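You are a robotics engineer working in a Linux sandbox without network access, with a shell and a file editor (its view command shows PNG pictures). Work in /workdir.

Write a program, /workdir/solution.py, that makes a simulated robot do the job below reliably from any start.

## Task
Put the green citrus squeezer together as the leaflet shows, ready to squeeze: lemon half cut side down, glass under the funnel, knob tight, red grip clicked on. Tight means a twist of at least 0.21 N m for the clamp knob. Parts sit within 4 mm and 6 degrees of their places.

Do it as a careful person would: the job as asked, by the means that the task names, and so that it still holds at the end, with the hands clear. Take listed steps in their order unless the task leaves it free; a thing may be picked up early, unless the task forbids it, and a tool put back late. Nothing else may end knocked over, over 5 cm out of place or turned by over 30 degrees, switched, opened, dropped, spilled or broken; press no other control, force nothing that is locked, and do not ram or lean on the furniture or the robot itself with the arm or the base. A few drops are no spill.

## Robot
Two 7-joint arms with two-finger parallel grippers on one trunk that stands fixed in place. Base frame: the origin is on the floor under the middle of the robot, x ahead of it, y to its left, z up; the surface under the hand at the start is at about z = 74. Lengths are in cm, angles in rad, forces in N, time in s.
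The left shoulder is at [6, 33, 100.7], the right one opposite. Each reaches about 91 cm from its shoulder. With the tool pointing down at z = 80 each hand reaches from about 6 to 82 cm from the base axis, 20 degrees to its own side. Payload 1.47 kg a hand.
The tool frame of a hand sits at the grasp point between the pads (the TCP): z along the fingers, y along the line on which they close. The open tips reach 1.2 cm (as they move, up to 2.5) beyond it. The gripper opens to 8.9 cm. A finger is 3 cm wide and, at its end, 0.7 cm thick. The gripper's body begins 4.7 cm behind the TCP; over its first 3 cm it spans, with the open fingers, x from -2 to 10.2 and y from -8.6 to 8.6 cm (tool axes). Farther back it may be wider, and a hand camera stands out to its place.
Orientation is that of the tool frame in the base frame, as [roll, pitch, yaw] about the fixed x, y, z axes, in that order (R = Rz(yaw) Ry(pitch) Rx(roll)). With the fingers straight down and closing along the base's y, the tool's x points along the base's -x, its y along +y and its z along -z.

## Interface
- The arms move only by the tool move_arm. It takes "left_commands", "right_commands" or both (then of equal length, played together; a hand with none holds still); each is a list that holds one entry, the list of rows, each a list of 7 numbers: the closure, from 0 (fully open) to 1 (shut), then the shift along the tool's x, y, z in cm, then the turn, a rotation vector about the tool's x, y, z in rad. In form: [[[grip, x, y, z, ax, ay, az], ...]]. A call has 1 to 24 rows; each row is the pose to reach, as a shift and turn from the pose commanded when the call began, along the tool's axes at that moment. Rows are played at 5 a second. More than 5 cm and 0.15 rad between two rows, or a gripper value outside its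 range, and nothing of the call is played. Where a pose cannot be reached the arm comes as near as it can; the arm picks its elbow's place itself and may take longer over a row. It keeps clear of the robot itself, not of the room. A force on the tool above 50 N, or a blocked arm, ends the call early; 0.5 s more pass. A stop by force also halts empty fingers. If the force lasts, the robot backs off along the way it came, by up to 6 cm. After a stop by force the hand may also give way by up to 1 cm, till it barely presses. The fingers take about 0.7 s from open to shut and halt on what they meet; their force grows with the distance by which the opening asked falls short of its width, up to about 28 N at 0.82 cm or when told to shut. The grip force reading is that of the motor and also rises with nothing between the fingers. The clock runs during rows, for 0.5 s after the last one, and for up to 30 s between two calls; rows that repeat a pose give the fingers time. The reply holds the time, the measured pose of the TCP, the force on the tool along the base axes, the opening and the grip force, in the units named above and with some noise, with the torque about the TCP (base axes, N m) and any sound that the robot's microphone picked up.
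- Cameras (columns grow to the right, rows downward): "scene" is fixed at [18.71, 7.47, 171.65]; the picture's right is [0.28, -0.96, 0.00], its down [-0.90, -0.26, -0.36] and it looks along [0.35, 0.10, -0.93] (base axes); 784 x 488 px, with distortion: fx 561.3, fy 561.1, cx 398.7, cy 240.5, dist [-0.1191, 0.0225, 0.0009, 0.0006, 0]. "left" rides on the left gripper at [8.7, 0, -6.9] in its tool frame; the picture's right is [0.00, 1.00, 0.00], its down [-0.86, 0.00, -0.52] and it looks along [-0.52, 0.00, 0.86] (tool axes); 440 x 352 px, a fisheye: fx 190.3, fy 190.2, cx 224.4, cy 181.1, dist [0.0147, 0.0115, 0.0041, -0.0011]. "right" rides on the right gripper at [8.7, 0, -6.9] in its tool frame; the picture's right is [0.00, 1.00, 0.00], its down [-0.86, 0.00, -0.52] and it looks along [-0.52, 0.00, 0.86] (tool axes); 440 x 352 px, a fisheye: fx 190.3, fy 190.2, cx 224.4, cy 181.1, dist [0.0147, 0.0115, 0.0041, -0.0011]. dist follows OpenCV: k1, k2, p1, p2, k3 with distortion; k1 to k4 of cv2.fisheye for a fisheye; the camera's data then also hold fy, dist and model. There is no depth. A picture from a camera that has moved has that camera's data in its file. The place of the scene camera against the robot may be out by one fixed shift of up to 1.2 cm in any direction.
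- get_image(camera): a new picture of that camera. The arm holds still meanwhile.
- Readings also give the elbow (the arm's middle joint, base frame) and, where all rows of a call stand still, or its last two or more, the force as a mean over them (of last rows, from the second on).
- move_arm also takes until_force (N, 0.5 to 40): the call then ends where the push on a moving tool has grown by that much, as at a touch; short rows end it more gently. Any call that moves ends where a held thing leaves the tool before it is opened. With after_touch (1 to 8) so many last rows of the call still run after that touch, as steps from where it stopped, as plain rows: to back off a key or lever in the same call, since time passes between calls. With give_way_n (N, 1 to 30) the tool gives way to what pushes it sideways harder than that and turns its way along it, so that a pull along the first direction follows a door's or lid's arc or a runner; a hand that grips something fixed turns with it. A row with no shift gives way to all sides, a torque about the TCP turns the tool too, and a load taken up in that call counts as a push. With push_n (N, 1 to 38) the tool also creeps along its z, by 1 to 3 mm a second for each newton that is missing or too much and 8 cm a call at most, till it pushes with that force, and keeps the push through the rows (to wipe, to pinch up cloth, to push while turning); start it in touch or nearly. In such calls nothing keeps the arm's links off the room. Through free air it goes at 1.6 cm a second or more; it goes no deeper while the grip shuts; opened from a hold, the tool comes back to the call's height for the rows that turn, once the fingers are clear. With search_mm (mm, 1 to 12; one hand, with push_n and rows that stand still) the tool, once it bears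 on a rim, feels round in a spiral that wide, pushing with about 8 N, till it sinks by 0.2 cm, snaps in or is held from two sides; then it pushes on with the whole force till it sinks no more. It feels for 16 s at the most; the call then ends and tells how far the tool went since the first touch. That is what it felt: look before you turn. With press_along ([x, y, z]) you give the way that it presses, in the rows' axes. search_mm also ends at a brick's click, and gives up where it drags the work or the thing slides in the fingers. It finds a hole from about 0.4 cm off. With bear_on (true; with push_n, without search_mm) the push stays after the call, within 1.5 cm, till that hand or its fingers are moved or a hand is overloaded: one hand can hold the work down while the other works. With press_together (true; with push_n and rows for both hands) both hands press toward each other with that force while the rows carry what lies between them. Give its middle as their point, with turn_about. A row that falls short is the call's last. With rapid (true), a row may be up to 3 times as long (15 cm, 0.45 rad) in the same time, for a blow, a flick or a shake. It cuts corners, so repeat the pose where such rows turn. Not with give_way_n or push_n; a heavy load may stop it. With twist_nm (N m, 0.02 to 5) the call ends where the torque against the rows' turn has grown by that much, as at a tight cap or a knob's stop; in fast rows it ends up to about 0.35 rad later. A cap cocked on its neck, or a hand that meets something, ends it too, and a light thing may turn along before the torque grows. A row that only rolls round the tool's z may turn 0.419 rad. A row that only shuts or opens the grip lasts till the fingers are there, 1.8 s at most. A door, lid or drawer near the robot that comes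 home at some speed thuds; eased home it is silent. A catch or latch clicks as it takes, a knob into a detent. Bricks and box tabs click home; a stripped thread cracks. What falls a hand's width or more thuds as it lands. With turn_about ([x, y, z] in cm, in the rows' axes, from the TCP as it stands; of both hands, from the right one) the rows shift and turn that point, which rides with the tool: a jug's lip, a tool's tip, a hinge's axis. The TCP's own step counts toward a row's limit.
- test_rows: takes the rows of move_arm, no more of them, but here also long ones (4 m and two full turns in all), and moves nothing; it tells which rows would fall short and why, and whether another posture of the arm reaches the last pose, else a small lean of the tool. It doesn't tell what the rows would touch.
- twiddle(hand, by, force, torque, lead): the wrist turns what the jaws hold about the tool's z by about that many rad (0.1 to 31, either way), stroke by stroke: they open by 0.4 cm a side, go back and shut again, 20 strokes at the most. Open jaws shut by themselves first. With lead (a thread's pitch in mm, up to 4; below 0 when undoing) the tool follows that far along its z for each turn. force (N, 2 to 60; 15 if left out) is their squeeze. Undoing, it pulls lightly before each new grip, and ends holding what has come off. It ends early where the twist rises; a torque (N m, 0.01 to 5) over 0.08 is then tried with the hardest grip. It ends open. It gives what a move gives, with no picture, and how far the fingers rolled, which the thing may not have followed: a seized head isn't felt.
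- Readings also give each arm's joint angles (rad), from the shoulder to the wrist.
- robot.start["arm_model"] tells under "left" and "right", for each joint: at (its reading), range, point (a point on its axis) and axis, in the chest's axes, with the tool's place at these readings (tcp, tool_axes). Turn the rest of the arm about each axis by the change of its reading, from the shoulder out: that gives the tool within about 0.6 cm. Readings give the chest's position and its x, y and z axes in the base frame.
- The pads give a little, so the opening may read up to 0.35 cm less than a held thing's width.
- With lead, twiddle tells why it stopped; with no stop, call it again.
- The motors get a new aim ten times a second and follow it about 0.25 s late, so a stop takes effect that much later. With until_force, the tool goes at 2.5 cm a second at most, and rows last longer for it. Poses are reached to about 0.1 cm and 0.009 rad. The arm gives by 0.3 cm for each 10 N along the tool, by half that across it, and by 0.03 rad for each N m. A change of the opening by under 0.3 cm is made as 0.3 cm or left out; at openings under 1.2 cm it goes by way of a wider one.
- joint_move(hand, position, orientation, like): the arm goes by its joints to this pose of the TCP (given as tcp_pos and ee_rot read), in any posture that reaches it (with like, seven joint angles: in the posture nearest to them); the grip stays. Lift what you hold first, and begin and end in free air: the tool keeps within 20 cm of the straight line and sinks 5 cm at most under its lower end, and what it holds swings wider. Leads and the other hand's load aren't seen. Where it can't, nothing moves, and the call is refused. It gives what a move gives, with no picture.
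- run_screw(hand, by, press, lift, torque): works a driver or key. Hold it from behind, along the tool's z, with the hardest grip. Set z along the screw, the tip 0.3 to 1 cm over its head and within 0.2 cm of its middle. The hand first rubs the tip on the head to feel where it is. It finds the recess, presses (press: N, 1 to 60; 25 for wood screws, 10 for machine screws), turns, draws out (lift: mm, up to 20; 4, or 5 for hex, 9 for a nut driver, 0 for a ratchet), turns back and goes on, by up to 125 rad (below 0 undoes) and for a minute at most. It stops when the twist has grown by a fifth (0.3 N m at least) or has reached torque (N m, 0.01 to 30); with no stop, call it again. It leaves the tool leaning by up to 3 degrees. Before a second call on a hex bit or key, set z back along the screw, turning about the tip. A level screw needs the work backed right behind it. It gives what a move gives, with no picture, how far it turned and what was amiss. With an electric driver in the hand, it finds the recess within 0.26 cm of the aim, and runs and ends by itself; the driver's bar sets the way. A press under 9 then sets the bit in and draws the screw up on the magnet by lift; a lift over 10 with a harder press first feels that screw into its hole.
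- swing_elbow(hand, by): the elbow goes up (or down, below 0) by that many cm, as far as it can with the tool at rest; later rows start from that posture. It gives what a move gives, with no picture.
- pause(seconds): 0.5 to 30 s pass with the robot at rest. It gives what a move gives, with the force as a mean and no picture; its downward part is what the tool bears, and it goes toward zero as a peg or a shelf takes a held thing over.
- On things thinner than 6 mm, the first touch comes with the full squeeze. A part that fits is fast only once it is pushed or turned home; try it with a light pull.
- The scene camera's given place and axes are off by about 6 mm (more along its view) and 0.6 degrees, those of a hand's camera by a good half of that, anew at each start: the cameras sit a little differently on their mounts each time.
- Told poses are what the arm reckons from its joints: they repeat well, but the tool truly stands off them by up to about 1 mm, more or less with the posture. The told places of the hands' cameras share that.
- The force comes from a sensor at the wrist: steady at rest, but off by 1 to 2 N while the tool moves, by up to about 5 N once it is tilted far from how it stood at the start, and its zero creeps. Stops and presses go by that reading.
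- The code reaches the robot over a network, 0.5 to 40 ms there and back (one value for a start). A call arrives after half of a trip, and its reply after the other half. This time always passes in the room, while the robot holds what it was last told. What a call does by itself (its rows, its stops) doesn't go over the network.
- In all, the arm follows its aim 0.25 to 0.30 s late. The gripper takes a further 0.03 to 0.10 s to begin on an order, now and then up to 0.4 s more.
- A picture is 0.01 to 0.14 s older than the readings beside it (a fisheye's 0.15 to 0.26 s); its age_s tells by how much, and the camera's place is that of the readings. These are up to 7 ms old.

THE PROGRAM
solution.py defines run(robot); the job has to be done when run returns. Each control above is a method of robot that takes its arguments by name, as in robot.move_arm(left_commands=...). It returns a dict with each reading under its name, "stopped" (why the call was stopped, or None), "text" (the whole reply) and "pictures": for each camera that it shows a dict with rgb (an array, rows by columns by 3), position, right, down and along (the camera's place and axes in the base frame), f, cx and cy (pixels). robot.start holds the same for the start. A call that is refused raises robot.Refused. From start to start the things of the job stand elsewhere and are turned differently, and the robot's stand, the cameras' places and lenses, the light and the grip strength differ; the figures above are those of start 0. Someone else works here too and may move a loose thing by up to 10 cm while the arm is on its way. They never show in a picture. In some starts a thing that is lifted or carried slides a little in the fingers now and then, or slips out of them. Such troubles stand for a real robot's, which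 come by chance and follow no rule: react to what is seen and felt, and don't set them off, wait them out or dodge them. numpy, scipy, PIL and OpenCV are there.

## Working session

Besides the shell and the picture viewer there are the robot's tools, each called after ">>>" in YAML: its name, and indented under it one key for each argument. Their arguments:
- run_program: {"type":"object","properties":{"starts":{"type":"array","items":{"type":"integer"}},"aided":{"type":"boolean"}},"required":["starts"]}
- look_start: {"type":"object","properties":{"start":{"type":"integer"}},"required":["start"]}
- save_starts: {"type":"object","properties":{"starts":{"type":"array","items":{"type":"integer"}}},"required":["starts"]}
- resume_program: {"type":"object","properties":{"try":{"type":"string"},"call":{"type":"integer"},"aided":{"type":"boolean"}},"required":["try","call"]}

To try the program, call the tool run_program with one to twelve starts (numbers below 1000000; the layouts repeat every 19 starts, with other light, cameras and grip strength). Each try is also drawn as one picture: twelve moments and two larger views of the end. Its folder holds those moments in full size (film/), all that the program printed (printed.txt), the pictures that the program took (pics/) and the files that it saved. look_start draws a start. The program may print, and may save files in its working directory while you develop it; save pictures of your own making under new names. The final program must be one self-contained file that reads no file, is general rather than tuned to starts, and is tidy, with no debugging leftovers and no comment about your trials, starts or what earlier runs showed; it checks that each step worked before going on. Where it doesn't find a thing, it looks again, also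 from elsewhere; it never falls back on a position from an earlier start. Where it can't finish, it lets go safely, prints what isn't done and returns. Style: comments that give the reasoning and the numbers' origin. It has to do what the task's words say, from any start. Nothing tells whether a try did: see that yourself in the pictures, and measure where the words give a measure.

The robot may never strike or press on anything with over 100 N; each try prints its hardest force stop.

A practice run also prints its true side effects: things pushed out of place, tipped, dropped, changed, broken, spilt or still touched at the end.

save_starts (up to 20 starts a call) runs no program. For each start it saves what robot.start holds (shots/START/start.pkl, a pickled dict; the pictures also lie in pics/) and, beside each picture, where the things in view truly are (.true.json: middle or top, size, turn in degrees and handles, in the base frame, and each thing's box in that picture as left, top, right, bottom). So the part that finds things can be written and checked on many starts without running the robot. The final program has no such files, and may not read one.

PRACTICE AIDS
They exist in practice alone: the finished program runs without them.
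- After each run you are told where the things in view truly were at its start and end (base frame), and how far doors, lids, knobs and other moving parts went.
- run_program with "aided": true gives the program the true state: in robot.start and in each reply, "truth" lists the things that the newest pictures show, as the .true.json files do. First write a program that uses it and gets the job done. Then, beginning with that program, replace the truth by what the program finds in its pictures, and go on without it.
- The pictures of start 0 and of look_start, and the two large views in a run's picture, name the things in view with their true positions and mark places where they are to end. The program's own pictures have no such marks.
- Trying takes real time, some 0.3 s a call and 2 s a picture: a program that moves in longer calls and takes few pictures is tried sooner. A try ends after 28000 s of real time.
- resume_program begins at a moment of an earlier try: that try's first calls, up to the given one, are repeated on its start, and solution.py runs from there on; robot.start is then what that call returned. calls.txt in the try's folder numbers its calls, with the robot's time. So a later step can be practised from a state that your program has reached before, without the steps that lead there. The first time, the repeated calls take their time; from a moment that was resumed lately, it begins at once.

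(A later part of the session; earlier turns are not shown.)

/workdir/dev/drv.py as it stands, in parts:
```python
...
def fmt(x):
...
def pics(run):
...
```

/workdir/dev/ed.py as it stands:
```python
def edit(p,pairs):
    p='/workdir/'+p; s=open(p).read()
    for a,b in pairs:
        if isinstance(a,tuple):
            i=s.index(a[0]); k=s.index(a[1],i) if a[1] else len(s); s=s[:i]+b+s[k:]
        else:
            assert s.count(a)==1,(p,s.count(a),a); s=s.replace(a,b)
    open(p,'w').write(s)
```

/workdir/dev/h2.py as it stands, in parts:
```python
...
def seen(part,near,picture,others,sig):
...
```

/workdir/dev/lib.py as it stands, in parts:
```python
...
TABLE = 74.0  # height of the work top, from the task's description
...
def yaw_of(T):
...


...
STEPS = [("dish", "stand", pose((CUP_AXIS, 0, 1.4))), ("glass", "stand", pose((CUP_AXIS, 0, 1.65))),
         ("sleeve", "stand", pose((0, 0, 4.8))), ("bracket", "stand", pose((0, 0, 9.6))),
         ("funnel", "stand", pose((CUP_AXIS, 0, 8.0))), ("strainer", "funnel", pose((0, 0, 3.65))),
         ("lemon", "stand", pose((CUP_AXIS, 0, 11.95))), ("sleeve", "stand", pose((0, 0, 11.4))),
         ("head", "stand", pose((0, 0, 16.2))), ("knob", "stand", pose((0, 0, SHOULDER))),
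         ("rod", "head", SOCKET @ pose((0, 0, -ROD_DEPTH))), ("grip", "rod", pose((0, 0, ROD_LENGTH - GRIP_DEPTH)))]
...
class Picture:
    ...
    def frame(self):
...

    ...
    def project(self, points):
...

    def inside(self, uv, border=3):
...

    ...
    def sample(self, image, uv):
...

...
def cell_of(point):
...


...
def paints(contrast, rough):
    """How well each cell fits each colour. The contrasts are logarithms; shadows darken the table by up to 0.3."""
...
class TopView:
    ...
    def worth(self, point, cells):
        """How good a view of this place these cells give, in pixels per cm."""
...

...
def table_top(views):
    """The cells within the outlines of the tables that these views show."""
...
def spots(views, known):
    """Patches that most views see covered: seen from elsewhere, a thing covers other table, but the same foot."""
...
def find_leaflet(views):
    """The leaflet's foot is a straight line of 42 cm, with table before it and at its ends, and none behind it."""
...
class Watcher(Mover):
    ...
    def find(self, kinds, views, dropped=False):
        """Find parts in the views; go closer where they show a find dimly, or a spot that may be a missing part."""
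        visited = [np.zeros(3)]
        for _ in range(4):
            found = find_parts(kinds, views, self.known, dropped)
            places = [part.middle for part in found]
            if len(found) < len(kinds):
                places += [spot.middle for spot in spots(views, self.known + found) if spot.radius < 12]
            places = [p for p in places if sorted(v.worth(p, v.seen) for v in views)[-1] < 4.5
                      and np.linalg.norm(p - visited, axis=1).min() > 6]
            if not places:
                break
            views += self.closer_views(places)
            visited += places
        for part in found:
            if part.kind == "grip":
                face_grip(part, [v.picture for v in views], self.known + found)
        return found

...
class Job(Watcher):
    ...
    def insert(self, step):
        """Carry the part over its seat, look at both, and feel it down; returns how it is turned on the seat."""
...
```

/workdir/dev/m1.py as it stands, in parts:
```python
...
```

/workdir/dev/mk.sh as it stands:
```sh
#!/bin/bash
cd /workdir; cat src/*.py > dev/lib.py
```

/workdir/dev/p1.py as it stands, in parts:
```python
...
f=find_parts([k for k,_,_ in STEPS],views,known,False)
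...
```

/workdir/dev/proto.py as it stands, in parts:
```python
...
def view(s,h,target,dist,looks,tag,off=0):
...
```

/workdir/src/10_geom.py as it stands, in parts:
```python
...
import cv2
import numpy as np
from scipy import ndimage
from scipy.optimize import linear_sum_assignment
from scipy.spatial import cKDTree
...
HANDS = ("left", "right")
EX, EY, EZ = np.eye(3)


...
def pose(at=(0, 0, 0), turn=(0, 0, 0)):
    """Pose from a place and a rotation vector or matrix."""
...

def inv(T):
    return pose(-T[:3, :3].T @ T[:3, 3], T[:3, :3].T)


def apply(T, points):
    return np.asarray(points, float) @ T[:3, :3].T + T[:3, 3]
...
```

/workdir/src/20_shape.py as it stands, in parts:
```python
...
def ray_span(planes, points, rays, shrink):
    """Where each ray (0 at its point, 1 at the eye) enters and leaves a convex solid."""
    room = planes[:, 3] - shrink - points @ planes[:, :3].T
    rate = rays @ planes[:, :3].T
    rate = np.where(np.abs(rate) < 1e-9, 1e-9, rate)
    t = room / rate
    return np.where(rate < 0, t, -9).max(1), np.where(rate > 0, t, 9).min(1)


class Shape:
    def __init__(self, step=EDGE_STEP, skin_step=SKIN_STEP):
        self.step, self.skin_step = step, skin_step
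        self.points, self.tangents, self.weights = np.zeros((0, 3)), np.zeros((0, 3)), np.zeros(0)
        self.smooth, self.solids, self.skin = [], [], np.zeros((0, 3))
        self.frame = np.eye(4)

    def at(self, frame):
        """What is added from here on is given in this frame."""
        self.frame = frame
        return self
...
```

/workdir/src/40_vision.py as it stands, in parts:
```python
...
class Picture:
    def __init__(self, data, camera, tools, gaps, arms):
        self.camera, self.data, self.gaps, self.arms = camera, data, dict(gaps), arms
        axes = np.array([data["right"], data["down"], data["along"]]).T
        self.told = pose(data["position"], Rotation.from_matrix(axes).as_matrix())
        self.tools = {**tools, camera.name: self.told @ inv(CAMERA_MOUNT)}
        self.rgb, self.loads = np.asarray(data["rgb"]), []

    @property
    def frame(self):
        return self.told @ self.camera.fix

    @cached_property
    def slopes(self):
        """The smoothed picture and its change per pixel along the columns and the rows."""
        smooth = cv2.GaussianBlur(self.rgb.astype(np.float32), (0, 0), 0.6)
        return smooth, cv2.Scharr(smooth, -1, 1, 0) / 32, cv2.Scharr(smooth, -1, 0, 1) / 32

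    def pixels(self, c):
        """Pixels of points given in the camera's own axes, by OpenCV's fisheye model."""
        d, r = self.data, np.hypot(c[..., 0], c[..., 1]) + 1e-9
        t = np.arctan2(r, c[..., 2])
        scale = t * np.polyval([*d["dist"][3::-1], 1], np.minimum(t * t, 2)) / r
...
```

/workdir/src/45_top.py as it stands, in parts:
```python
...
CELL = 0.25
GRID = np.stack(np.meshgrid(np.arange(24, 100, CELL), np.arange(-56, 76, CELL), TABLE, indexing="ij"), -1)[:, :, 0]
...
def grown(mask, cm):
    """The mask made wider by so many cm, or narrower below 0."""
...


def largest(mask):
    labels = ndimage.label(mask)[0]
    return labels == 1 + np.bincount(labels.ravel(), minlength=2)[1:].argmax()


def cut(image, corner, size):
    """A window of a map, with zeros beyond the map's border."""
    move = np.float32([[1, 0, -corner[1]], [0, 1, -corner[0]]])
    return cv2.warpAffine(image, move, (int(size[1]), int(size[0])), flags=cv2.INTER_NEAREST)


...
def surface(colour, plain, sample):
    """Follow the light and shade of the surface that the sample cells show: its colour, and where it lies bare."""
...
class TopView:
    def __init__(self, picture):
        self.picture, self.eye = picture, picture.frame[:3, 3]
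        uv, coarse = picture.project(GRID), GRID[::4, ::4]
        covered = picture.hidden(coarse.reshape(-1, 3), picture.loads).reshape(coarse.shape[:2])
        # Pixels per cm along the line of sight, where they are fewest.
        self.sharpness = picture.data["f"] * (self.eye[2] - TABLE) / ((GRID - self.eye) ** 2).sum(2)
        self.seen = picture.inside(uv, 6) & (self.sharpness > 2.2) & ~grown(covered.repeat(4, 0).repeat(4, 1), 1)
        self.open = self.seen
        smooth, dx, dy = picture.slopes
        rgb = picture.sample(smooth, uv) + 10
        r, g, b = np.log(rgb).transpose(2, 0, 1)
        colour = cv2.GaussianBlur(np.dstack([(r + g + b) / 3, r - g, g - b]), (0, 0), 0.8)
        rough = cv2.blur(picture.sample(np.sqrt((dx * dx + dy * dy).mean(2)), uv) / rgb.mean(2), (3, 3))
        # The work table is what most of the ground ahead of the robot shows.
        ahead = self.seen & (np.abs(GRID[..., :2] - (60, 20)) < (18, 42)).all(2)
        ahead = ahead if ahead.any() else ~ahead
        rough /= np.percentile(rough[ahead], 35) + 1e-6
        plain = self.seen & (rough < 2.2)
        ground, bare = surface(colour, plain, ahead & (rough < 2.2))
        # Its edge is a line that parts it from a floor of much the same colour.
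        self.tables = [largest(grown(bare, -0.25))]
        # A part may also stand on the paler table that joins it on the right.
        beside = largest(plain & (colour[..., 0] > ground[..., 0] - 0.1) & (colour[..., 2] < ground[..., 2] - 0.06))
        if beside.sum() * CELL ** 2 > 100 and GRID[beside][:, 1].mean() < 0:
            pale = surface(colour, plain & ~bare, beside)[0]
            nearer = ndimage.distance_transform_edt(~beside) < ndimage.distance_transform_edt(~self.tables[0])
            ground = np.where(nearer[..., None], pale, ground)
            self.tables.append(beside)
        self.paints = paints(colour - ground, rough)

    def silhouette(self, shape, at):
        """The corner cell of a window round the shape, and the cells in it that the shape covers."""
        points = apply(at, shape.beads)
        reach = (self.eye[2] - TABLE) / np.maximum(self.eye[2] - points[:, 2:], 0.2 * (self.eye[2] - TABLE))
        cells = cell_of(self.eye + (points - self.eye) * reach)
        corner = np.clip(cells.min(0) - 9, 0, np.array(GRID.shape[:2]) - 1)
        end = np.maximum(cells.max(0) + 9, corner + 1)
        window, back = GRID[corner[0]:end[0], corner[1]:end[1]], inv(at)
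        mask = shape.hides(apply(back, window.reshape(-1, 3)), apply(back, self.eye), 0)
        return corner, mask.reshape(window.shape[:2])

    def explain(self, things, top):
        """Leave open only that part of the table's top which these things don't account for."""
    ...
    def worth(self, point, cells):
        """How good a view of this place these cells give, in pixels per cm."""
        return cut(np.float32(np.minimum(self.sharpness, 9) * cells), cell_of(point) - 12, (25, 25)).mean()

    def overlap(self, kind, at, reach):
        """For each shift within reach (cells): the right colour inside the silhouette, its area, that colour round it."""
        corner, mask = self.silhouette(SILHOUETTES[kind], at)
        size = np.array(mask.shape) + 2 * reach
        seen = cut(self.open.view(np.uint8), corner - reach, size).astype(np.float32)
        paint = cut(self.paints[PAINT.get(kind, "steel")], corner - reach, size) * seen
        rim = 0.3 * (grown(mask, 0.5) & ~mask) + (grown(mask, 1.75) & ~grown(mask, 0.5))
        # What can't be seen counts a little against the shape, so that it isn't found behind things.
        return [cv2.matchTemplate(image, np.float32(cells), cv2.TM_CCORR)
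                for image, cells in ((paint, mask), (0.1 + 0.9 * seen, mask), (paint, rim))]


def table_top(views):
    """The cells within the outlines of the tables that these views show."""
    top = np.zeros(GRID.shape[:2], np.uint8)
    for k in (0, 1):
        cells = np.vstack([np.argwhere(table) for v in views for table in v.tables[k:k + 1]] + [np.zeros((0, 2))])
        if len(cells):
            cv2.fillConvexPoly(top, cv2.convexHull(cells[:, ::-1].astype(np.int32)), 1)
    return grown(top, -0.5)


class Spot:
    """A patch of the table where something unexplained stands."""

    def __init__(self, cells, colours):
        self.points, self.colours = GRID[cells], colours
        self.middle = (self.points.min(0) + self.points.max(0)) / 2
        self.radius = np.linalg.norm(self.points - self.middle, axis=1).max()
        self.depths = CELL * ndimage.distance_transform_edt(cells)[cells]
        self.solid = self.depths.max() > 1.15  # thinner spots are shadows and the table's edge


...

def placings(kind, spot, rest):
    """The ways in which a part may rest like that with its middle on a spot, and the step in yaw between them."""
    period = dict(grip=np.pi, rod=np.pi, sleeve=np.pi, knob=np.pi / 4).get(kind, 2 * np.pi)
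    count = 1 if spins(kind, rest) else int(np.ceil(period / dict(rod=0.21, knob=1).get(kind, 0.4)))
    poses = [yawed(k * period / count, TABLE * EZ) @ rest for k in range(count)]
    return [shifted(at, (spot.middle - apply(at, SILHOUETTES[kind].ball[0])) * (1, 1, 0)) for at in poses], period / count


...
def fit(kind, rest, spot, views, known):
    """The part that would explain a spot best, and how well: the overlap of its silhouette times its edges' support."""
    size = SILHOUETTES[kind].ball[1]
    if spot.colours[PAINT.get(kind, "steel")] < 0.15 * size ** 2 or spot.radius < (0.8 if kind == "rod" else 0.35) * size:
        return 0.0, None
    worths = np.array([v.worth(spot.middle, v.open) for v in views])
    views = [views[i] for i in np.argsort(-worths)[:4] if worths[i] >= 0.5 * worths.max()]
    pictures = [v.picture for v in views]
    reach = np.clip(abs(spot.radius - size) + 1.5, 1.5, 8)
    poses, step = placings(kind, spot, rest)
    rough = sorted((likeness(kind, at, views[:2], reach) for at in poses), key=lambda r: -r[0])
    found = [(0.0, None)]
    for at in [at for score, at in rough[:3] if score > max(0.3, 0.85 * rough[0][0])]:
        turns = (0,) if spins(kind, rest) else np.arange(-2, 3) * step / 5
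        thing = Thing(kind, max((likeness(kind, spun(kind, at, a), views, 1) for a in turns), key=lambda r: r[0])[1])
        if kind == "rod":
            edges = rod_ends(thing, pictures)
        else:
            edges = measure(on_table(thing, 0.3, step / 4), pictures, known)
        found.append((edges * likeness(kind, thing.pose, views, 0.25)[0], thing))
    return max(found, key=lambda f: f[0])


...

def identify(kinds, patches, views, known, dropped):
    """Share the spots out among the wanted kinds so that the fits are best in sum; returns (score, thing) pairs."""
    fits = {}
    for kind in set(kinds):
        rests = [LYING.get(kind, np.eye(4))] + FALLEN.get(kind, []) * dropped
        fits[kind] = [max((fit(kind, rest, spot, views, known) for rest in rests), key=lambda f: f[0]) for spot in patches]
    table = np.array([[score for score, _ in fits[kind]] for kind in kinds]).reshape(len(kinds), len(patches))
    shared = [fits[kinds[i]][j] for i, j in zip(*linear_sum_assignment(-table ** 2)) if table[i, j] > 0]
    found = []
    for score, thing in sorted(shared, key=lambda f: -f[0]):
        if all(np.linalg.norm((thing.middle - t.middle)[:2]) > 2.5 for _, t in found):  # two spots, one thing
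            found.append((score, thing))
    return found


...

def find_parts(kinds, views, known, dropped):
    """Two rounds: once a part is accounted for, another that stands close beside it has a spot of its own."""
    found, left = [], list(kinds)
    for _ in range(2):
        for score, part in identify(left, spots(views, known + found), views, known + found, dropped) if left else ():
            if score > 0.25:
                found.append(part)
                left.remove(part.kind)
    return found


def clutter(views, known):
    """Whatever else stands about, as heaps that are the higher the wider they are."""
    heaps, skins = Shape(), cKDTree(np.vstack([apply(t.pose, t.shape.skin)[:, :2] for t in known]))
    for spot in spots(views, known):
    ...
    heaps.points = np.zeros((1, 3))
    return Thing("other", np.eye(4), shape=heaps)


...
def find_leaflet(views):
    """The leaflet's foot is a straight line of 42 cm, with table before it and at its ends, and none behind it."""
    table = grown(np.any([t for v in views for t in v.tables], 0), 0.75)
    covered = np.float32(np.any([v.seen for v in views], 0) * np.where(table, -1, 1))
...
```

View /workdir/v/m.png

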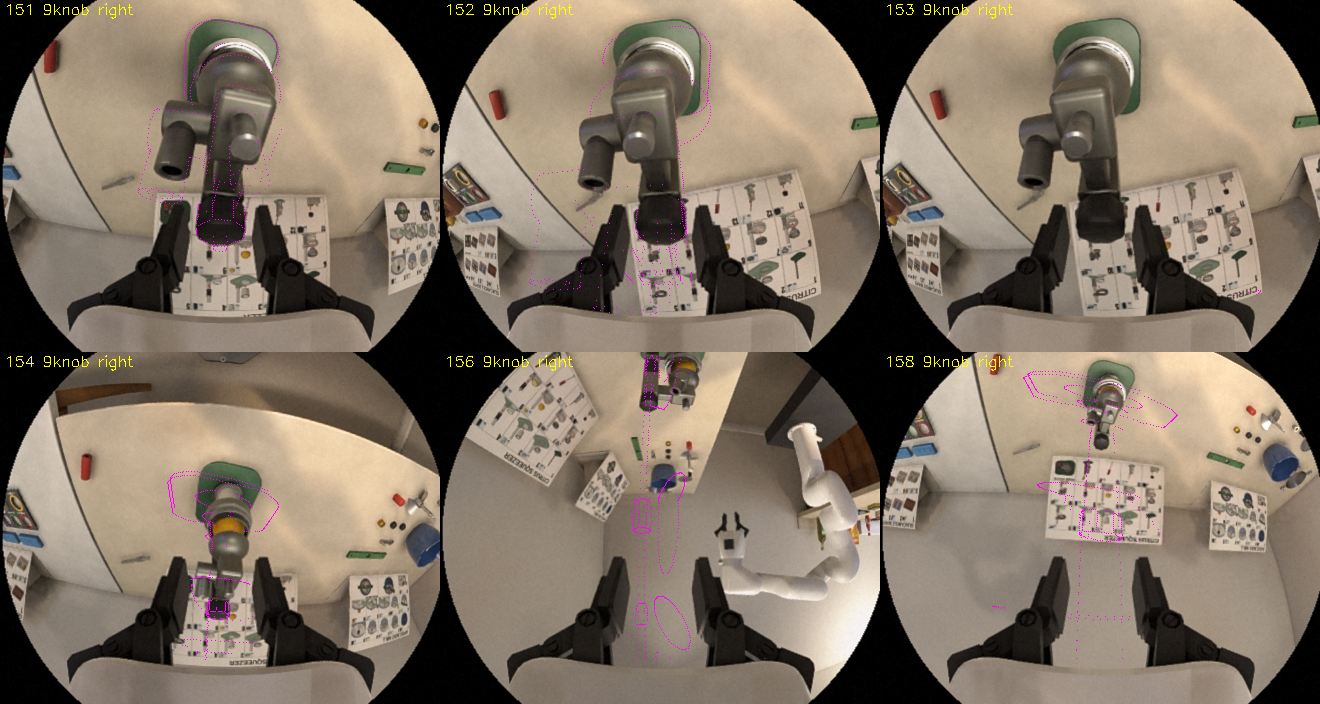

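```bash
cd /workdir && export OMP_NUM_THREADS=1 OPENBLAS_NUM_THREADS=1; python3 - <<'EOF'
import sys; sys.path.insert(0,'dev')
from ed import edit
edit('src/10_geom.py',[('''def inv(T):
    return pose(-T[:3, :3].T @ T[:3, 3], T[:3, :3].T)


''',''),('''EX, EY, EZ = np.eye(3)
''','''EX, EY, EZ = np.eye(3)
'''),('import numpy as np\n','import numpy as np\nfrom numpy.linalg import inv\n')])
edit('src/20_shape.py',[(('    room = planes[:, 3] - shrink','\n\nclass Shape'),'''    planes = np.float32(planes)
    room = planes[:, 3:] - np.float32(shrink) - planes[:, :3] @ np.float32(points.T)
    rate = planes[:, :3] @ np.float32(rays.T) + np.float32(1e-12)
    t = room / rate
    return np.where(rate < 0, t, -9).max(0), np.where(rate > 0, t, 9).min(0)
''')])
EOF
sed -n 36,50p src/20_shape.py; dev/mk.sh; python3 dev/p1.py 033_start60 | cut -c1-140 | grep -v '^$' | head -22
cat > dev/q1.py <<'EOF'
import sys; sys.path.insert(0,'/workdir/dev')
from drv import *
b,P=pics(sys.argv[1]); pt=np.array(eval(sys.argv[2]))
for n,p in P.items():
    if n>int(sys.argv[3]): break
    uv=p.project(pt[None])
    if p.inside(uv)[0] and np.linalg.norm(p.frame[:3,3]-pt)<45: print(n,uv.round()[0],np.linalg.norm(p.frame[:3,3]-pt).round(),end='; ')
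EOF
python3 dev/q1.py 033_start64 '(36.6,-20.4,78)' 102; head -8 runs/033_start64/notes.txt | cut -c1-200
```

```text
def polygon(radius, corners, phase=0.0):
    return [tuple(radius * heading(phase + k * 2 * np.pi / corners)[:2]) for k in range(corners)]


def ray_span(planes, points, rays, shrink):
    """Where each ray (0 at its point, 1 at the eye) enters and leaves a convex solid."""
    planes = np.float32(planes)
    room = planes[:, 3:] - np.float32(shrink) - planes[:, :3] @ np.float32(points.T)
    rate = planes[:, :3] @ np.float32(rays.T) + np.float32(1e-12)
    t = room / rate
    return np.where(rate < 0, t, -9).max(0), np.where(rate > 0, t, 9).min(0)


class Shape:
20 rss 108
views 2.243100596 rss 370
12 22.987937365 rss 412
         4929239 function calls (4926645 primitive calls) in 20.222 seconds
   Ordered by: cumulative time
   List reduced from 297 to 22 due to restriction <22>
   ncalls  tottime  percall  cumtime  percall filename:lineno(function)
        1    0.000    0.000   20.824   20.824 /workdir/dev/lib.py:1005(find_parts)
        1    0.001    0.001   20.128   20.128 /workdir/dev/lib.py:967(identify)
 2826/264    0.004    0.000   20.126    0.076 {built-in method builtins.max}
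      528    0.001    0.000   20.126    0.038 /workdir/dev/lib.py:972(<genexpr>)
      264    0.014    0.000   20.124    0.076 /workdir/dev/lib.py:923(fit)
      112    0.004    0.000   10.682    0.095 /workdir/dev/lib.py:722(measure)
     1191    0.054    0.000    8.711    0.007 /workdir/dev/lib.py:909(likeness)
     2926    0.119    0.000    8.544    0.003 /workdir/dev/lib.py:856(overlap)
    11616    1.846    0.000    6.272    0.001 /workdir/dev/lib.py:231(hides)
     2966    0.110    0.000    5.154    0.002 /workdir/dev/lib.py:831(silhouette)
      560    0.007    0.000    4.855    0.009 /workdir/dev/lib.py:619(sightings)
     1730    0.094    0.000    4.848    0.003 /workdir/dev/lib.py:576(__init__)
      112    0.004    0.000    4.699    0.042 /workdir/dev/lib.py:700(polish)
      224    0.848    0.004    4.584    0.020 /workdir/dev/lib.py:635(hunt)
26903/26881    0.017    0.000    4.221    0.000 {built-in method builtins.sorted}
3 [317. 143.] 41.0; 4 [324.  84.] 39.0; 15 [100.  60.] 22.0; 16 [124. 220.] 29.0; 60 [381. 239.] 32.0; 61 [403. 276.] 30.0; 62 [391. 250.] 31.0; 75 [260. 245.] 44.0; 76 [260. 227.] 44.0; 83 [319. 142.] 40.0; 84 [325.  83.] 38.0; 89 [193. 168.] 20.0; 90 [222. 191.] 22.0; 100 [92. 55.] 42.0; 101 [198.  58.] 34.0; 102 [133.  70.] 37.0;   38 p12      93 calibrated [0.57 0.64 0.69 0.64 0.67 0.67 0.64 0.67]
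  90 p30     258 found stand leaflet sleeve sleeve lemon dish knob grip strainer funnel bracket rod glass other
  90 p30     258 == state 0 call 90 cpu 168
  91 p30     293 reach dish left 9 35 [39.13 29.53 83.16] tilt 16.21
  92 p31     293 hover dish 0.78 [-0.07 -0.02 0.02 | 0.0 0.0 0.0]
  92 p31     293        true-mine [-0.04 0.06 -0.00] yaw 174.0 tilt 0
  92 p31     293   near sleeve 0.75 46.61
  92 p31     293   near funnel 0.69 194.00
```

```bash
cd /workdir && export OMP_NUM_THREADS=1 OPENBLAS_NUM_THREADS=1; python3 dev/m1.py 033_start64 3 15 16 89 90 101; cat > dev/q2.py <<'EOF'
import sys; sys.path.insert(0,'/workdir/dev')
from drv import *
b,P=pics(sys.argv[1]); pt=np.array(eval(sys.argv[2])); kind=sys.argv[3]; ns=eval(sys.argv[4])
ps=[P[n] for n in ns]; known=[t for t in ps[-1].things if t.kind!=kind]
for p in ps: p.camera.fix=[q for q in ps if q.camera.name==p.camera.name][-1].camera.fix
views=[TopView(p) for p in ps]
top=table_top(views)
for s in spots(views,known):
    if np.linalg.norm((s.middle-pt)[:2])<12:
        sc,t=fit(kind,LYING.get(kind,np.eye(4)),s,views,known)
        print(s.middle,s.radius,{k:round(float(v),1) for k,v in s.colours.items()},sc,t and fmt(t.middle), t and np.degrees(yaw_of(t.pose)))
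ims=[]
c=cell_of(pt)
ws=[v.worth(pt,v.seen) for v in views]; print(np.round(ws,1))
for i in np.argsort(ws)[::-1][:4]:
    v=views[i]; uv=v.picture.project(GRID); rgb=v.picture.sample(v.picture.rgb,uv)*v.seen[...,None]
    m=np.dstack([v.paints['steel']*255*v.seen,top*120,v.open*120]).astype(np.uint8)
    ims.append(np.vstack([cv2.resize(cut(x,c-55,(110,110)),(300,300))[::-1,::-1] for x in(rgb.astype(np.uint8),m)]))
cv2.imwrite('/workdir/v/q.png',np.hstack(ims)[...,::-1])
EOF
python3 dev/q2.py 033_start64 '(36.6,-20.4,74)' head 'range(1,31)'
```

```text
[0.  0.1 3.8 4.1 0.  0.  0.  0.  0.  0.  0.  0.  0.  0.  6.5 3.5 0.  0.  0.  0.  0.  0.  0.  0.  0.  0.  0.  0.  0.  0. ]
```

View /workdir/v/m.png

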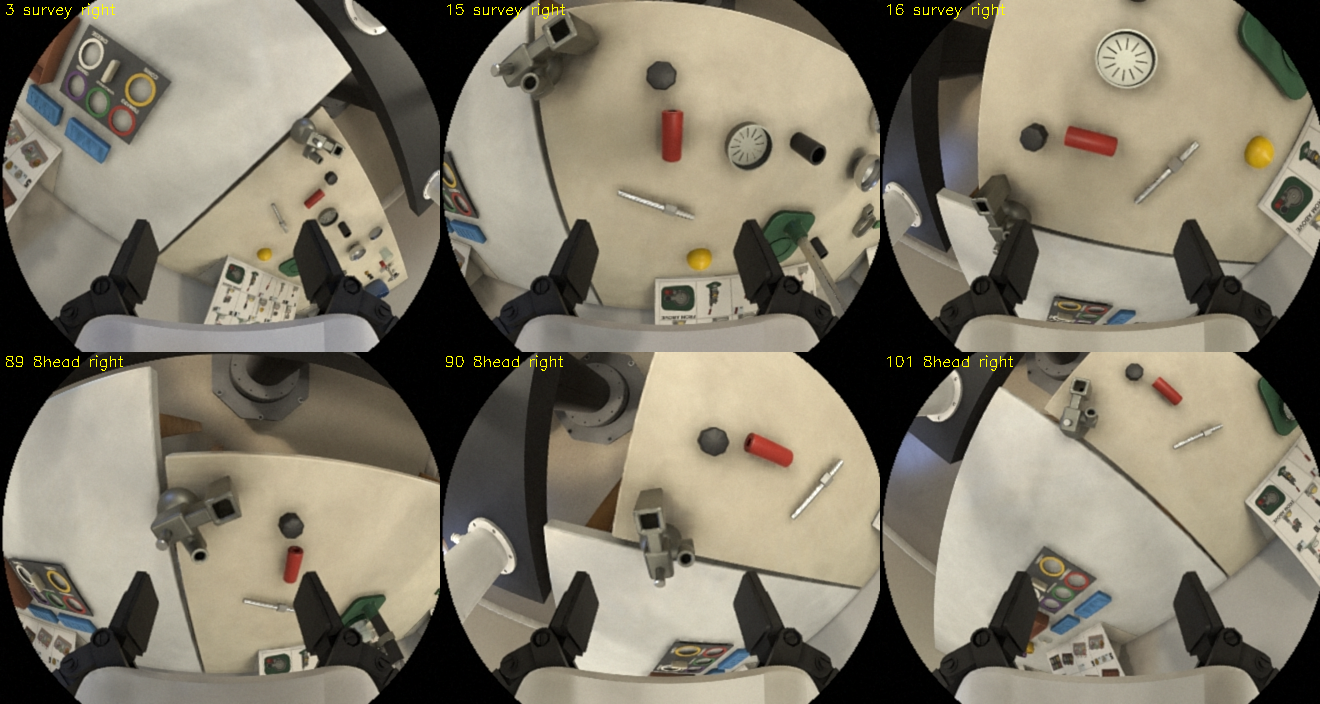

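View /workdir/v/q.png

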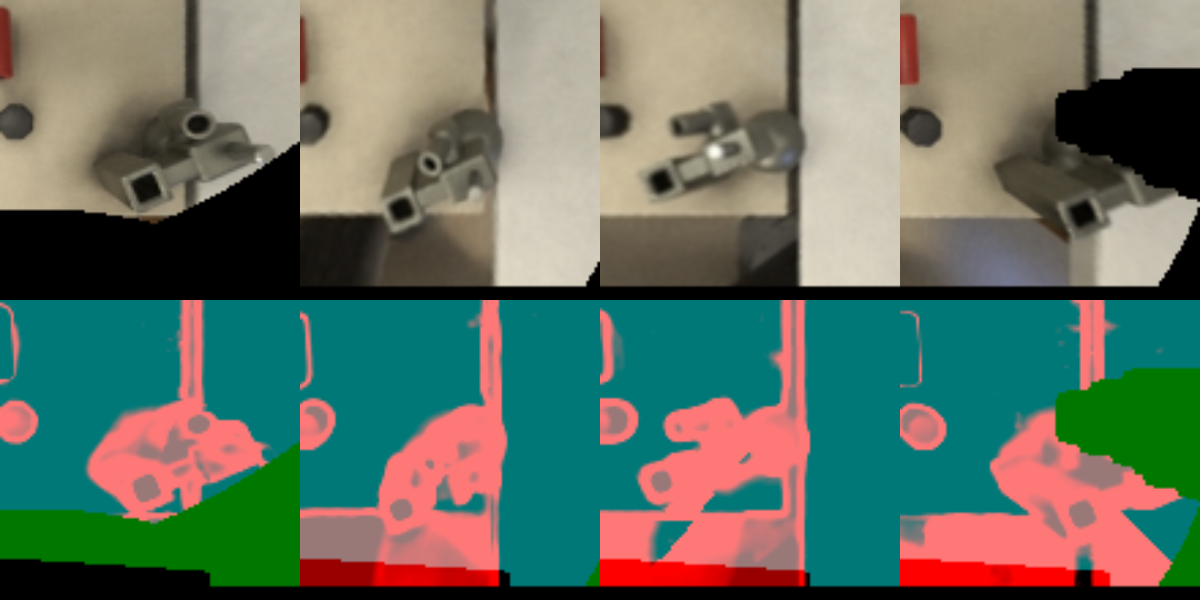

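```bash
cd /workdir && export OMP_NUM_THREADS=1 OPENBLAS_NUM_THREADS=1; python3 - <<'EOF'
import sys; sys.path.insert(0,'dev')
from ed import edit
edit('src/45_top.py',[(('def table_top(views):','\n\nclass Spot'),'''def table_top(views):
    """The cells within the outlines of the tables; one view alone may take a patch of the floor for table."""
    top, seen = np.zeros(GRID.shape[:2], np.uint8), np.sum([v.seen for v in views], 0)
    for k in (0, 1):
        votes = sum(table.astype(int) for v in views for table in v.tables[k:k + 1])
        agreed = grown(votes > 0.4 * seen, -0.5)
        if agreed.any():
            cv2.fillConvexPoly(top, cv2.convexHull(np.argwhere(largest(agreed))[:, ::-1].astype(np.int32)), 1)
    return top > 0
''')])
EOF
dev/mk.sh; cat > dev/q3.py <<'EOF'
import sys; sys.path.insert(0,'/workdir/dev')
from drv import *
def old(views):
    top = np.zeros(GRID.shape[:2], np.uint8)
    for k in (0, 1):
        cells = np.vstack([np.argwhere(table) for v in views for table in v.tables[k:k + 1]] + [np.zeros((0, 2))])
        if len(cells): cv2.fillConvexPoly(top, cv2.convexHull(cells[:, ::-1].astype(np.int32)), 1)
    return grown(top, -0.5)
ims=[]
for run in sys.argv[1:]:
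    b,P=pics(run); ps=[p for p in P.values() if p.tag=='survey']
    for p in ps: p.camera.fix=[q for q in ps if q.camera.name==p.camera.name][-1].camera.fix
    views=[TopView(p) for p in ps]
    w=[np.minimum(v.sharpness,9)**2*v.seen for v in views[:4]]
    im=(sum(x[...,None]*v.picture.sample(v.picture.rgb,v.picture.project(GRID)) for x,v in zip(w,views))/(sum(w)[...,None]+1e-6)).astype(np.uint8).copy()
    for t,c in((old(views),(255,0,0)),(table_top(views),(0,255,0)),(table_top(views[:4]),(0,0,255))):
        cv2.drawContours(im,cv2.findContours(t.astype(np.uint8),0,1)[0],-1,c,1)
    im=cv2.resize(im[::-1,::-1],None,fx=.8,fy=.8); cv2.putText(im,run,(3,14),0,.5,(255,255,0)); ims.append(im)
cv2.imwrite('/workdir/v/q.png',np.vstack([np.hstack(ims[i:i+3]) for i in range(0,len(ims),3)])[...,::-1])
EOF
python3 dev/q3.py 033_start{58,59,60,61,62,63,64,65,66,75} 028_start5{0,4}
```

```text
(no output)
```

View /workdir/v/q.png

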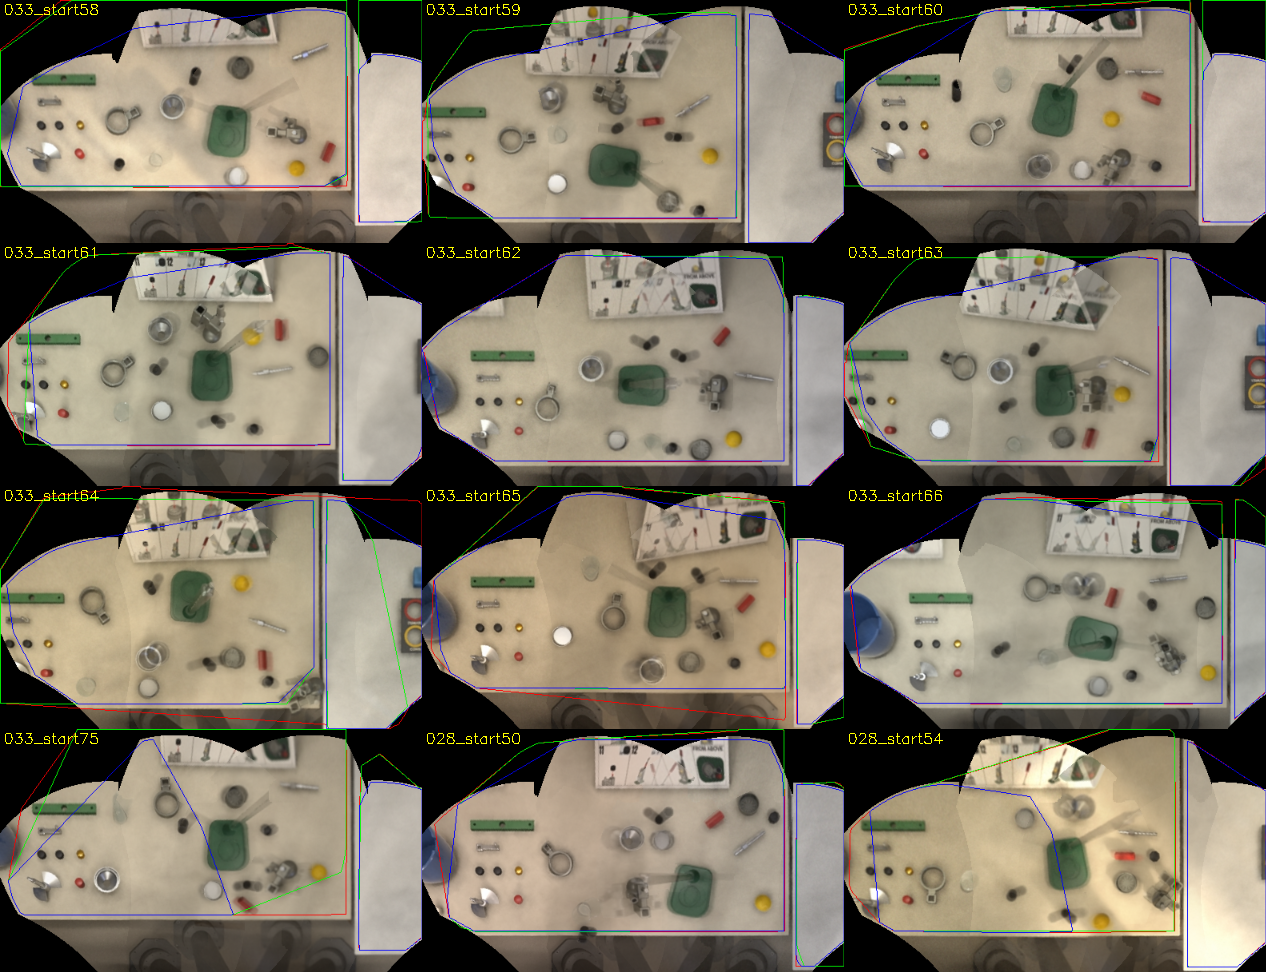

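```bash
cd /workdir && export OMP_NUM_THREADS=1 OPENBLAS_NUM_THREADS=1; grep -n 'tables\|\.slopes\|\.paints\|largest(' src/*.py | cut -c1-150; python3 - <<'EOF'
import sys; sys.path.insert(0,'dev')
from ed import edit
edit('src/45_top.py',[
(('def largest(mask):','\n\ndef cut('),'''def patches(mask, least):
    """The connected parts of a mask that cover more than so many square cm."""
    labels = ndimage.label(mask)[0]
    return [labels == k for k in np.flatnonzero(np.bincount(labels.ravel()) * CELL ** 2 > least) if k]
'''),
(('        # Its edge is a line that parts','\n    def silhouette'),'''        # Its edge is a line that parts it from a floor of much the same colour, which shows only near the robot.
        self.table = np.zeros(self.seen.shape, bool)
        for cells in patches(grown(bare, -0.25), 100):
            self.table |= cells & (GRID[cells][:, 0].max() > 50)
        # A part may also stand on the paler table that joins it on the right.
        paler = plain & (colour[..., 0] > ground[..., 0] - 0.1) & (colour[..., 2] < ground[..., 2] - 0.06)
        for cells in sorted(patches(paler, 100), key=np.sum)[-1:]:
            if GRID[cells][:, 1].mean() < 0:
                pale = surface(colour, plain & ~bare, cells)[0]
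                nearer = ndimage.distance_transform_edt(~cells) < ndimage.distance_transform_edt(~self.table | cells)
                ground = np.where(nearer[..., None], pale, ground)
                self.table |= cells
        self.paints = {name: np.uint8(255 * paint) for name, paint in paints(colour - ground, rough).items()}
'''),
('''        self.sharpness = picture.data["f"] * (self.eye[2] - TABLE) / ((GRID - self.eye) ** 2).sum(2)
        self.seen = picture.inside(uv, 6) & (self.sharpness > 2.2) & ~grown(covered.repeat(4, 0).repeat(4, 1), 1)
''','''        self.sharpness = np.float32(picture.data["f"] * (self.eye[2] - TABLE) / ((GRID - self.eye) ** 2).sum(2)).clip(0, 9)
        self.seen = picture.inside(uv, 6) & (self.sharpness > 2.2) & ~grown(covered.repeat(4, 0).repeat(4, 1), 1)
'''),
('np.float32(np.minimum(self.sharpness, 9) * cells)','self.sharpness * cells'),
('corner - reach, size) * seen\n','corner - reach, size) * seen / 255\n'),
(('def table_top(views):','\n\ndef placings'),'''def table_top(views):
    """The cells of the tables, which stand square to the robot; one view alone may take some floor for table."""
    top = np.zeros(GRID.shape[:2], bool)
    agreed = np.sum([v.table for v in views], 0) > 0.4 * np.sum([v.seen for v in views], 0)
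    for cells in patches(grown(agreed, -0.25), 150):
        columns = np.flatnonzero(cells.any(0))
        front = int(np.percentile(cells.argmax(0)[columns], 25))
        top[front:np.flatnonzero(cells.any(1))[-1], columns[0]:columns[-1]] = True
    return top


class Spot:
    """A patch of the table where something unexplained stands; slack is how far from its middle that may be."""

    def __init__(self, cells, maps, slack=1.5):
        self.cells, self.maps, self.slack, self.points = cells, maps, slack, GRID[cells]
        self.colours = {name: paint[cells].sum() * CELL ** 2 for name, paint in maps.items()}
        self.middle = (self.points.min(0) + self.points.max(0)) / 2
        self.radius = np.linalg.norm(self.points - self.middle, axis=1).max()
        self.depths = CELL * ndimage.distance_transform_edt(cells)[cells]
        self.solid = self.depths.max() > 1.15  # thinner spots are shadows and the table's edge

    def pieces(self):
        """A wide spot is several things run together: pieces the size of the rod, round its thickest places."""
        left, pieces = self.depths * (self.radius > 5), []
        while left.max() > 0.45 and len(pieces) < 8:
            middle = self.points[left.argmax()]
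            pieces.append(Spot(self.cells & (np.linalg.norm(GRID - middle, axis=2) < 6), self.maps, 4))
            left = left * (np.linalg.norm(self.points - middle, axis=1) > 5)
        return pieces


def spots(views, known):
    """Patches that most views see covered: seen from elsewhere, a thing covers other table, but the same foot."""
    top = table_top(views)
    weights = [v.sharpness ** 2 * v.explain(known, top).open for v in views]
    total = 255 * (sum(weights) + 1e-3)
    mean = {name: sum(w * v.paints[name] for w, v in zip(weights, views)) / total for name in views[0].paints}
    return [Spot(cells, mean) for cells in patches(grown(grown(grown(mean["odd"] > 0.55, -0.25), 0.75), -0.5), 2)]
'''),
('np.clip(abs(spot.radius - size) + 1.5, 1.5, 8)','min(abs(spot.radius - size) + spot.slack, 8)'),
('def identify(kinds, patches, views','def identify(kinds, places, views'),
('key=lambda f: f[0]) for spot in patches]','key=lambda f: f[0]) for spot in places]'),
('reshape(len(kinds), len(patches))','reshape(len(kinds), len(places))'),
(('def find_parts(','\n\ndef clutter'),'''def find_parts(kinds, views, known, dropped):
    """Three rounds: once a part is accounted for, one close beside it has a spot of its own; at last spots are cut up."""
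    found, left = [], list(kinds)
    for cut_up in (False, False, True):
        places = spots(views, known + found) if left else []
        places = [piece for spot in places for piece in spot.pieces()] if cut_up else places
        for score, part in identify(left, places, views, known + found, dropped):
            if score > (0.3 if cut_up else 0.25):
                found.append(part)
                left.remove(part.kind)
    return found
'''),
('np.any([t for v in views for t in v.tables], 0)','np.any([v.table for v in views], 0)'),
])
edit('src/40_vision.py',[('''    @cached_property
    def slopes(self):
        """The smoothed picture and its change per pixel along the columns and the rows."""''','''    @property
    @lru_cache(10)
    def slopes(self):
        """The smoothed picture and its change per pixel along the columns and the rows."""''')])
EOF
dev/mk.sh; python3 - <<'EOF'
s=open('/workdir/dev/q3.py').read()
a=s.index('def old'); b=s.index('ims=[]')
s=s[:a]+s[b:]
s=s.replace("((old(views),(255,0,0)),(table_top","((table_top").replace('fx=.8,fy=.8','fx=.6,fy=.6').replace('i+3','i+4').replace('len(ims),3','len(ims),4')
open('/workdir/dev/q3.py','w').write(s)
EOF
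python3 dev/q3.py 033_start{58,59,60,61,62,63,64,65,66,75} 028_start{48,49,50,51,52,53,54,55} 026_start{38,45}; python3 dev/p1.py 033_start64 | head -3
```

```text
src/40_vision.py:75:                          for image in self.slopes)
src/40_vision.py:154:    sigma, tables = unknown.sigma * scale, []
src/40_vision.py:160:        tables.append((rate, steps, quality * (s.weights[every] * every.step)[:, None], reach))
src/40_vision.py:161:    if not tables:
src/40_vision.py:169:        for rate, steps, quality, reach in tables:
src/45_top.py:22:def largest(mask):
src/45_top.py:71:        smooth, dx, dy = picture.slopes
src/45_top.py:83:        self.tables = [largest(grown(bare, -0.25))]
src/45_top.py:85:        beside = largest(plain & (colour[..., 0] > ground[..., 0] - 0.1) & (colour[..., 2] < ground[..., 2] - 0.06))
src/45_top.py:88:            nearer = ndimage.distance_transform_edt(~beside) < ndimage.distance_transform_edt(~self.tables[0])
src/45_top.py:90:            self.tables.append(beside)
src/45_top.py:91:        self.paints = paints(colour - ground, rough)
src/45_top.py:123:        paint = cut(self.paints[PAINT.get(kind, "steel")], corner - reach, size) * seen
src/45_top.py:131:    """The cells within the outlines of the tables; one view alone may take a patch of the floor for table."""
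src/45_top.py:134:        votes = sum(table.astype(int) for v in views for table in v.tables[k:k + 1])
src/45_top.py:137:            cv2.fillConvexPoly(top, cv2.convexHull(np.argwhere(largest(agreed))[:, ::-1].astype(np.int32)), 1)
src/45_top.py:157:    mean = {name: sum(w * v.paints[name] for w, v in zip(weights, views)) / total for name in views[0].paints}
src/45_top.py:219:        colour = np.log(picture.sample(picture.slopes[0], picture.project(apply(rod.pose, strip))) + 10)
src/45_top.py:255:            middle, wall = np.median(picture.sample(picture.slopes[0], uv)[..., 0], 1)
src/45_top.py:313:    table = grown(np.any([t for v in views for t in v.tables], 0), 0.75)
30 rss 230
views 3.333871628 rss 379
12 30.055875519 rss 408
```

View /workdir/v/q.png

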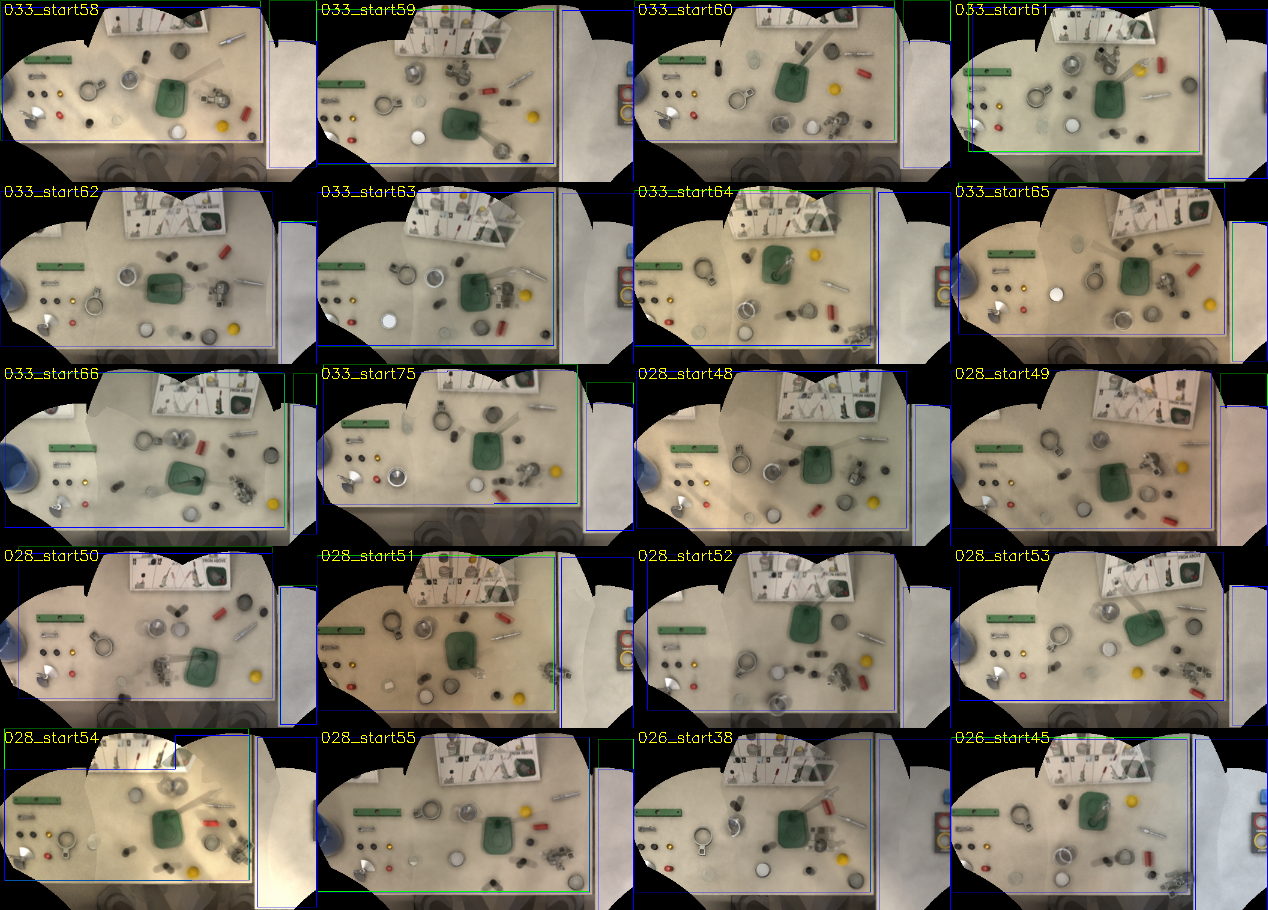

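```bash
cd /workdir && export OMP_NUM_THREADS=1 OPENBLAS_NUM_THREADS=1; python3 - <<'EOF'
import sys; sys.path.insert(0,'dev')
from ed import edit
edit('src/45_top.py',[(('def find_parts(','\n\ndef clutter'),'''def find_parts(kinds, views, known, dropped):
    """The scores of the parts that are found, by part.

    Once a part is accounted for, one close beside it has a spot of its own; in the last round spots are cut up.
    """
    found, left = {}, list(kinds)
    for cut_up in (False, False, True):
        places = spots(views, known + list(found)) if left else []
        places = [piece for spot in places for piece in spot.pieces()] if cut_up else places
        for score, part in identify(left, places, views, known + list(found), dropped):
            if score > (0.3 if cut_up else 0.25):
                found[part] = score
                left.remove(part.kind)
    return found
''')])
edit('src/85_watcher.py',[(('        visited = [np.zeros(3)]','        for part in found:\n            if part.kind == "grip"'),'''        def dim(place):
            return max(view.worth(place, view.seen) for view in views) < 4.5

        sure, left, visited = [], list(kinds), [np.zeros(3)]
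        for _ in range(4):
            scores = find_parts(left, views, self.known + sure, dropped)
            found, places = sure + list(scores), [part.middle for part in scores]
            if len(found) < len(kinds):
                places += [spot.middle for spot in spots(views, self.known + found) if spot.radius < 12]
            places = [p for p in places if dim(p) and np.linalg.norm(p - visited, axis=1).min() > 6]
            if not places:
                break
            for part in (part for part, score in scores.items() if score > 0.4 and not dim(part.middle)):
                sure.append(part)
                left.remove(part.kind)
            views += self.closer_views(places)
            visited += places
''')])
EOF
dev/mk.sh; cat > dev/r1.py <<'EOF'
"""regression of find on recorded surveys"""
import sys; sys.path.insert(0,'/workdir/dev')
from drv import *
import lib
for run in sys.argv[1:]:
    b,P=pics(run); ps=[p for p in P.values() if p.tag=='survey']
    for p in ps: p.camera.fix=[q for q in ps if q.camera.name==p.camera.name][-1].camera.fix
    truth=[]
    for t in [t for p in ps[::-1] for t in p.truth or []]:
        if not any(u['name']==t['name'] and np.linalg.norm(np.subtract(u['centre'],t['centre']))<1 for u in truth): truth.append(t)
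    class W(Watcher):
        def __init__(s): s.things=[t for t in ps[-1].things if t.kind in('stand','leaflet')]; s.others=None; s.rest=ps[12:]; s.rounds=0
        def closer_views(s,places):
            r,s.rest=s.rest,[]; s.rounds+=1; return [TopView(p) for p in r]
    w=W(); t0=time.process_time(); views=[TopView(p) for p in ps[:12]]
    found=w.find([k for k,_,_ in STEPS],views)
    bad=[]
    for f in found:
        d=min([np.linalg.norm((np.array(t['centre'])-f.middle)[:2]) for t in truth if NAMES.get(t['name'])==f.kind] or [99])
        if d>0.6: bad.append((f.kind,round(d,1),f.middle.round()))
    left=[k for k,_,_ in STEPS]
    for f in found: left.remove(f.kind)
    lf=find_leaflet(views[:4]); l0=[t for t in w.things if t.kind=='leaflet'][0]
    print(run,len(ps),'cpu',round(time.process_time()-t0),'rounds',w.rounds,'missing',left,'bad',bad,'leaf',lf and np.abs(lf.pose-l0.pose)[:2,3].round(1),flush=True)
EOF
ls -d runs/026_* runs/028_* runs/033_* | xargs -n1 basename > /tmp/runs.txt; (timeout 570 python3 dev/r1.py $(sed -n '1~2p' /tmp/runs.txt) > /tmp/a.txt 2>&1 & timeout 570 python3 dev/r1.py $(sed -n '2~2p' /tmp/runs.txt) > /tmp/b.txt 2>&1; wait); sort /tmp/a.txt /tmp/b.txt | cut -c1-170
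```

```text
026_start38 16 cpu 25 rounds 1 missing [] bad [] leaf [0.  0.1]
026_start39 18 cpu 24 rounds 1 missing [] bad [] leaf [1.6 0.4]
026_start40 20 cpu 29 rounds 1 missing [] bad [] leaf [0. 0.]
026_start41 22 cpu 24 rounds 1 missing [] bad [] leaf [1.5 0.1]
026_start42 18 cpu 22 rounds 1 missing [] bad [] leaf [0.8 0.3]
026_start43 16 cpu 25 rounds 1 missing [] bad [] leaf [2.1 0. ]
026_start44 16 cpu 20 rounds 1 missing [] bad [] leaf [0.1 0.1]
026_start45 28 cpu 35 rounds 1 missing [] bad [] leaf [0. 0.]
026_start46 22 cpu 20 rounds 1 missing [] bad [] leaf [0.1 0.1]
026_start47 18 cpu 20 rounds 1 missing [] bad [] leaf [2.  0.4]
028_start48 16 cpu 18 rounds 1 missing [] bad [] leaf [0.1 0.1]
028_start49 18 cpu 22 rounds 1 missing [] bad [] leaf [0.2 0.1]
028_start50 22 cpu 27 rounds 1 missing [] bad [] leaf [1.6 0.1]
028_start51 18 cpu 24 rounds 1 missing [] bad [] leaf [0.1 0.1]
028_start52 16 cpu 22 rounds 1 missing [] bad [] leaf [0.  0.1]
028_start53 14 cpu 20 rounds 1 missing [] bad [('lemon', np.float64(1.2), array([46., -1., 75.])), ('funnel', np.float64(0.8), array([70., 11., 76.])), ('glass', np.float
028_start54 16 cpu 17 rounds 1 missing [] bad [] leaf [0.2 0.4]
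028_start55 16 cpu 19 rounds 1 missing [] bad [] leaf [1.3 0.1]
028_start56 18 cpu 25 rounds 1 missing [] bad [] leaf [1.4 0.1]
033_start58 26 cpu 24 rounds 1 missing ['glass'] bad [] leaf [1.9 0.5]
033_start59 22 cpu 29 rounds 1 missing [] bad [] leaf [0.  0.1]
033_start60 20 cpu 23 rounds 1 missing [] bad [] leaf [0.1 0. ]
033_start61 18 cpu 21 rounds 1 missing [] bad [] leaf [1.6 0.5]
033_start62 16 cpu 19 rounds 1 missing [] bad [] leaf [1.7 0.1]
033_start63 16 cpu 21 rounds 1 missing [] bad [] leaf [0. 0.]
033_start64 30 cpu 35 rounds 1 missing [] bad [] leaf [0.1 0.1]
033_start65 20 cpu 19 rounds 1 missing [] bad [] leaf [0.  0.1]
033_start66 18 cpu 20 rounds 1 missing [] bad [] leaf [2.2 0.5]
033_start75 18 cpu 21 rounds 1 missing [] bad [] leaf [1.9 0.3]
```

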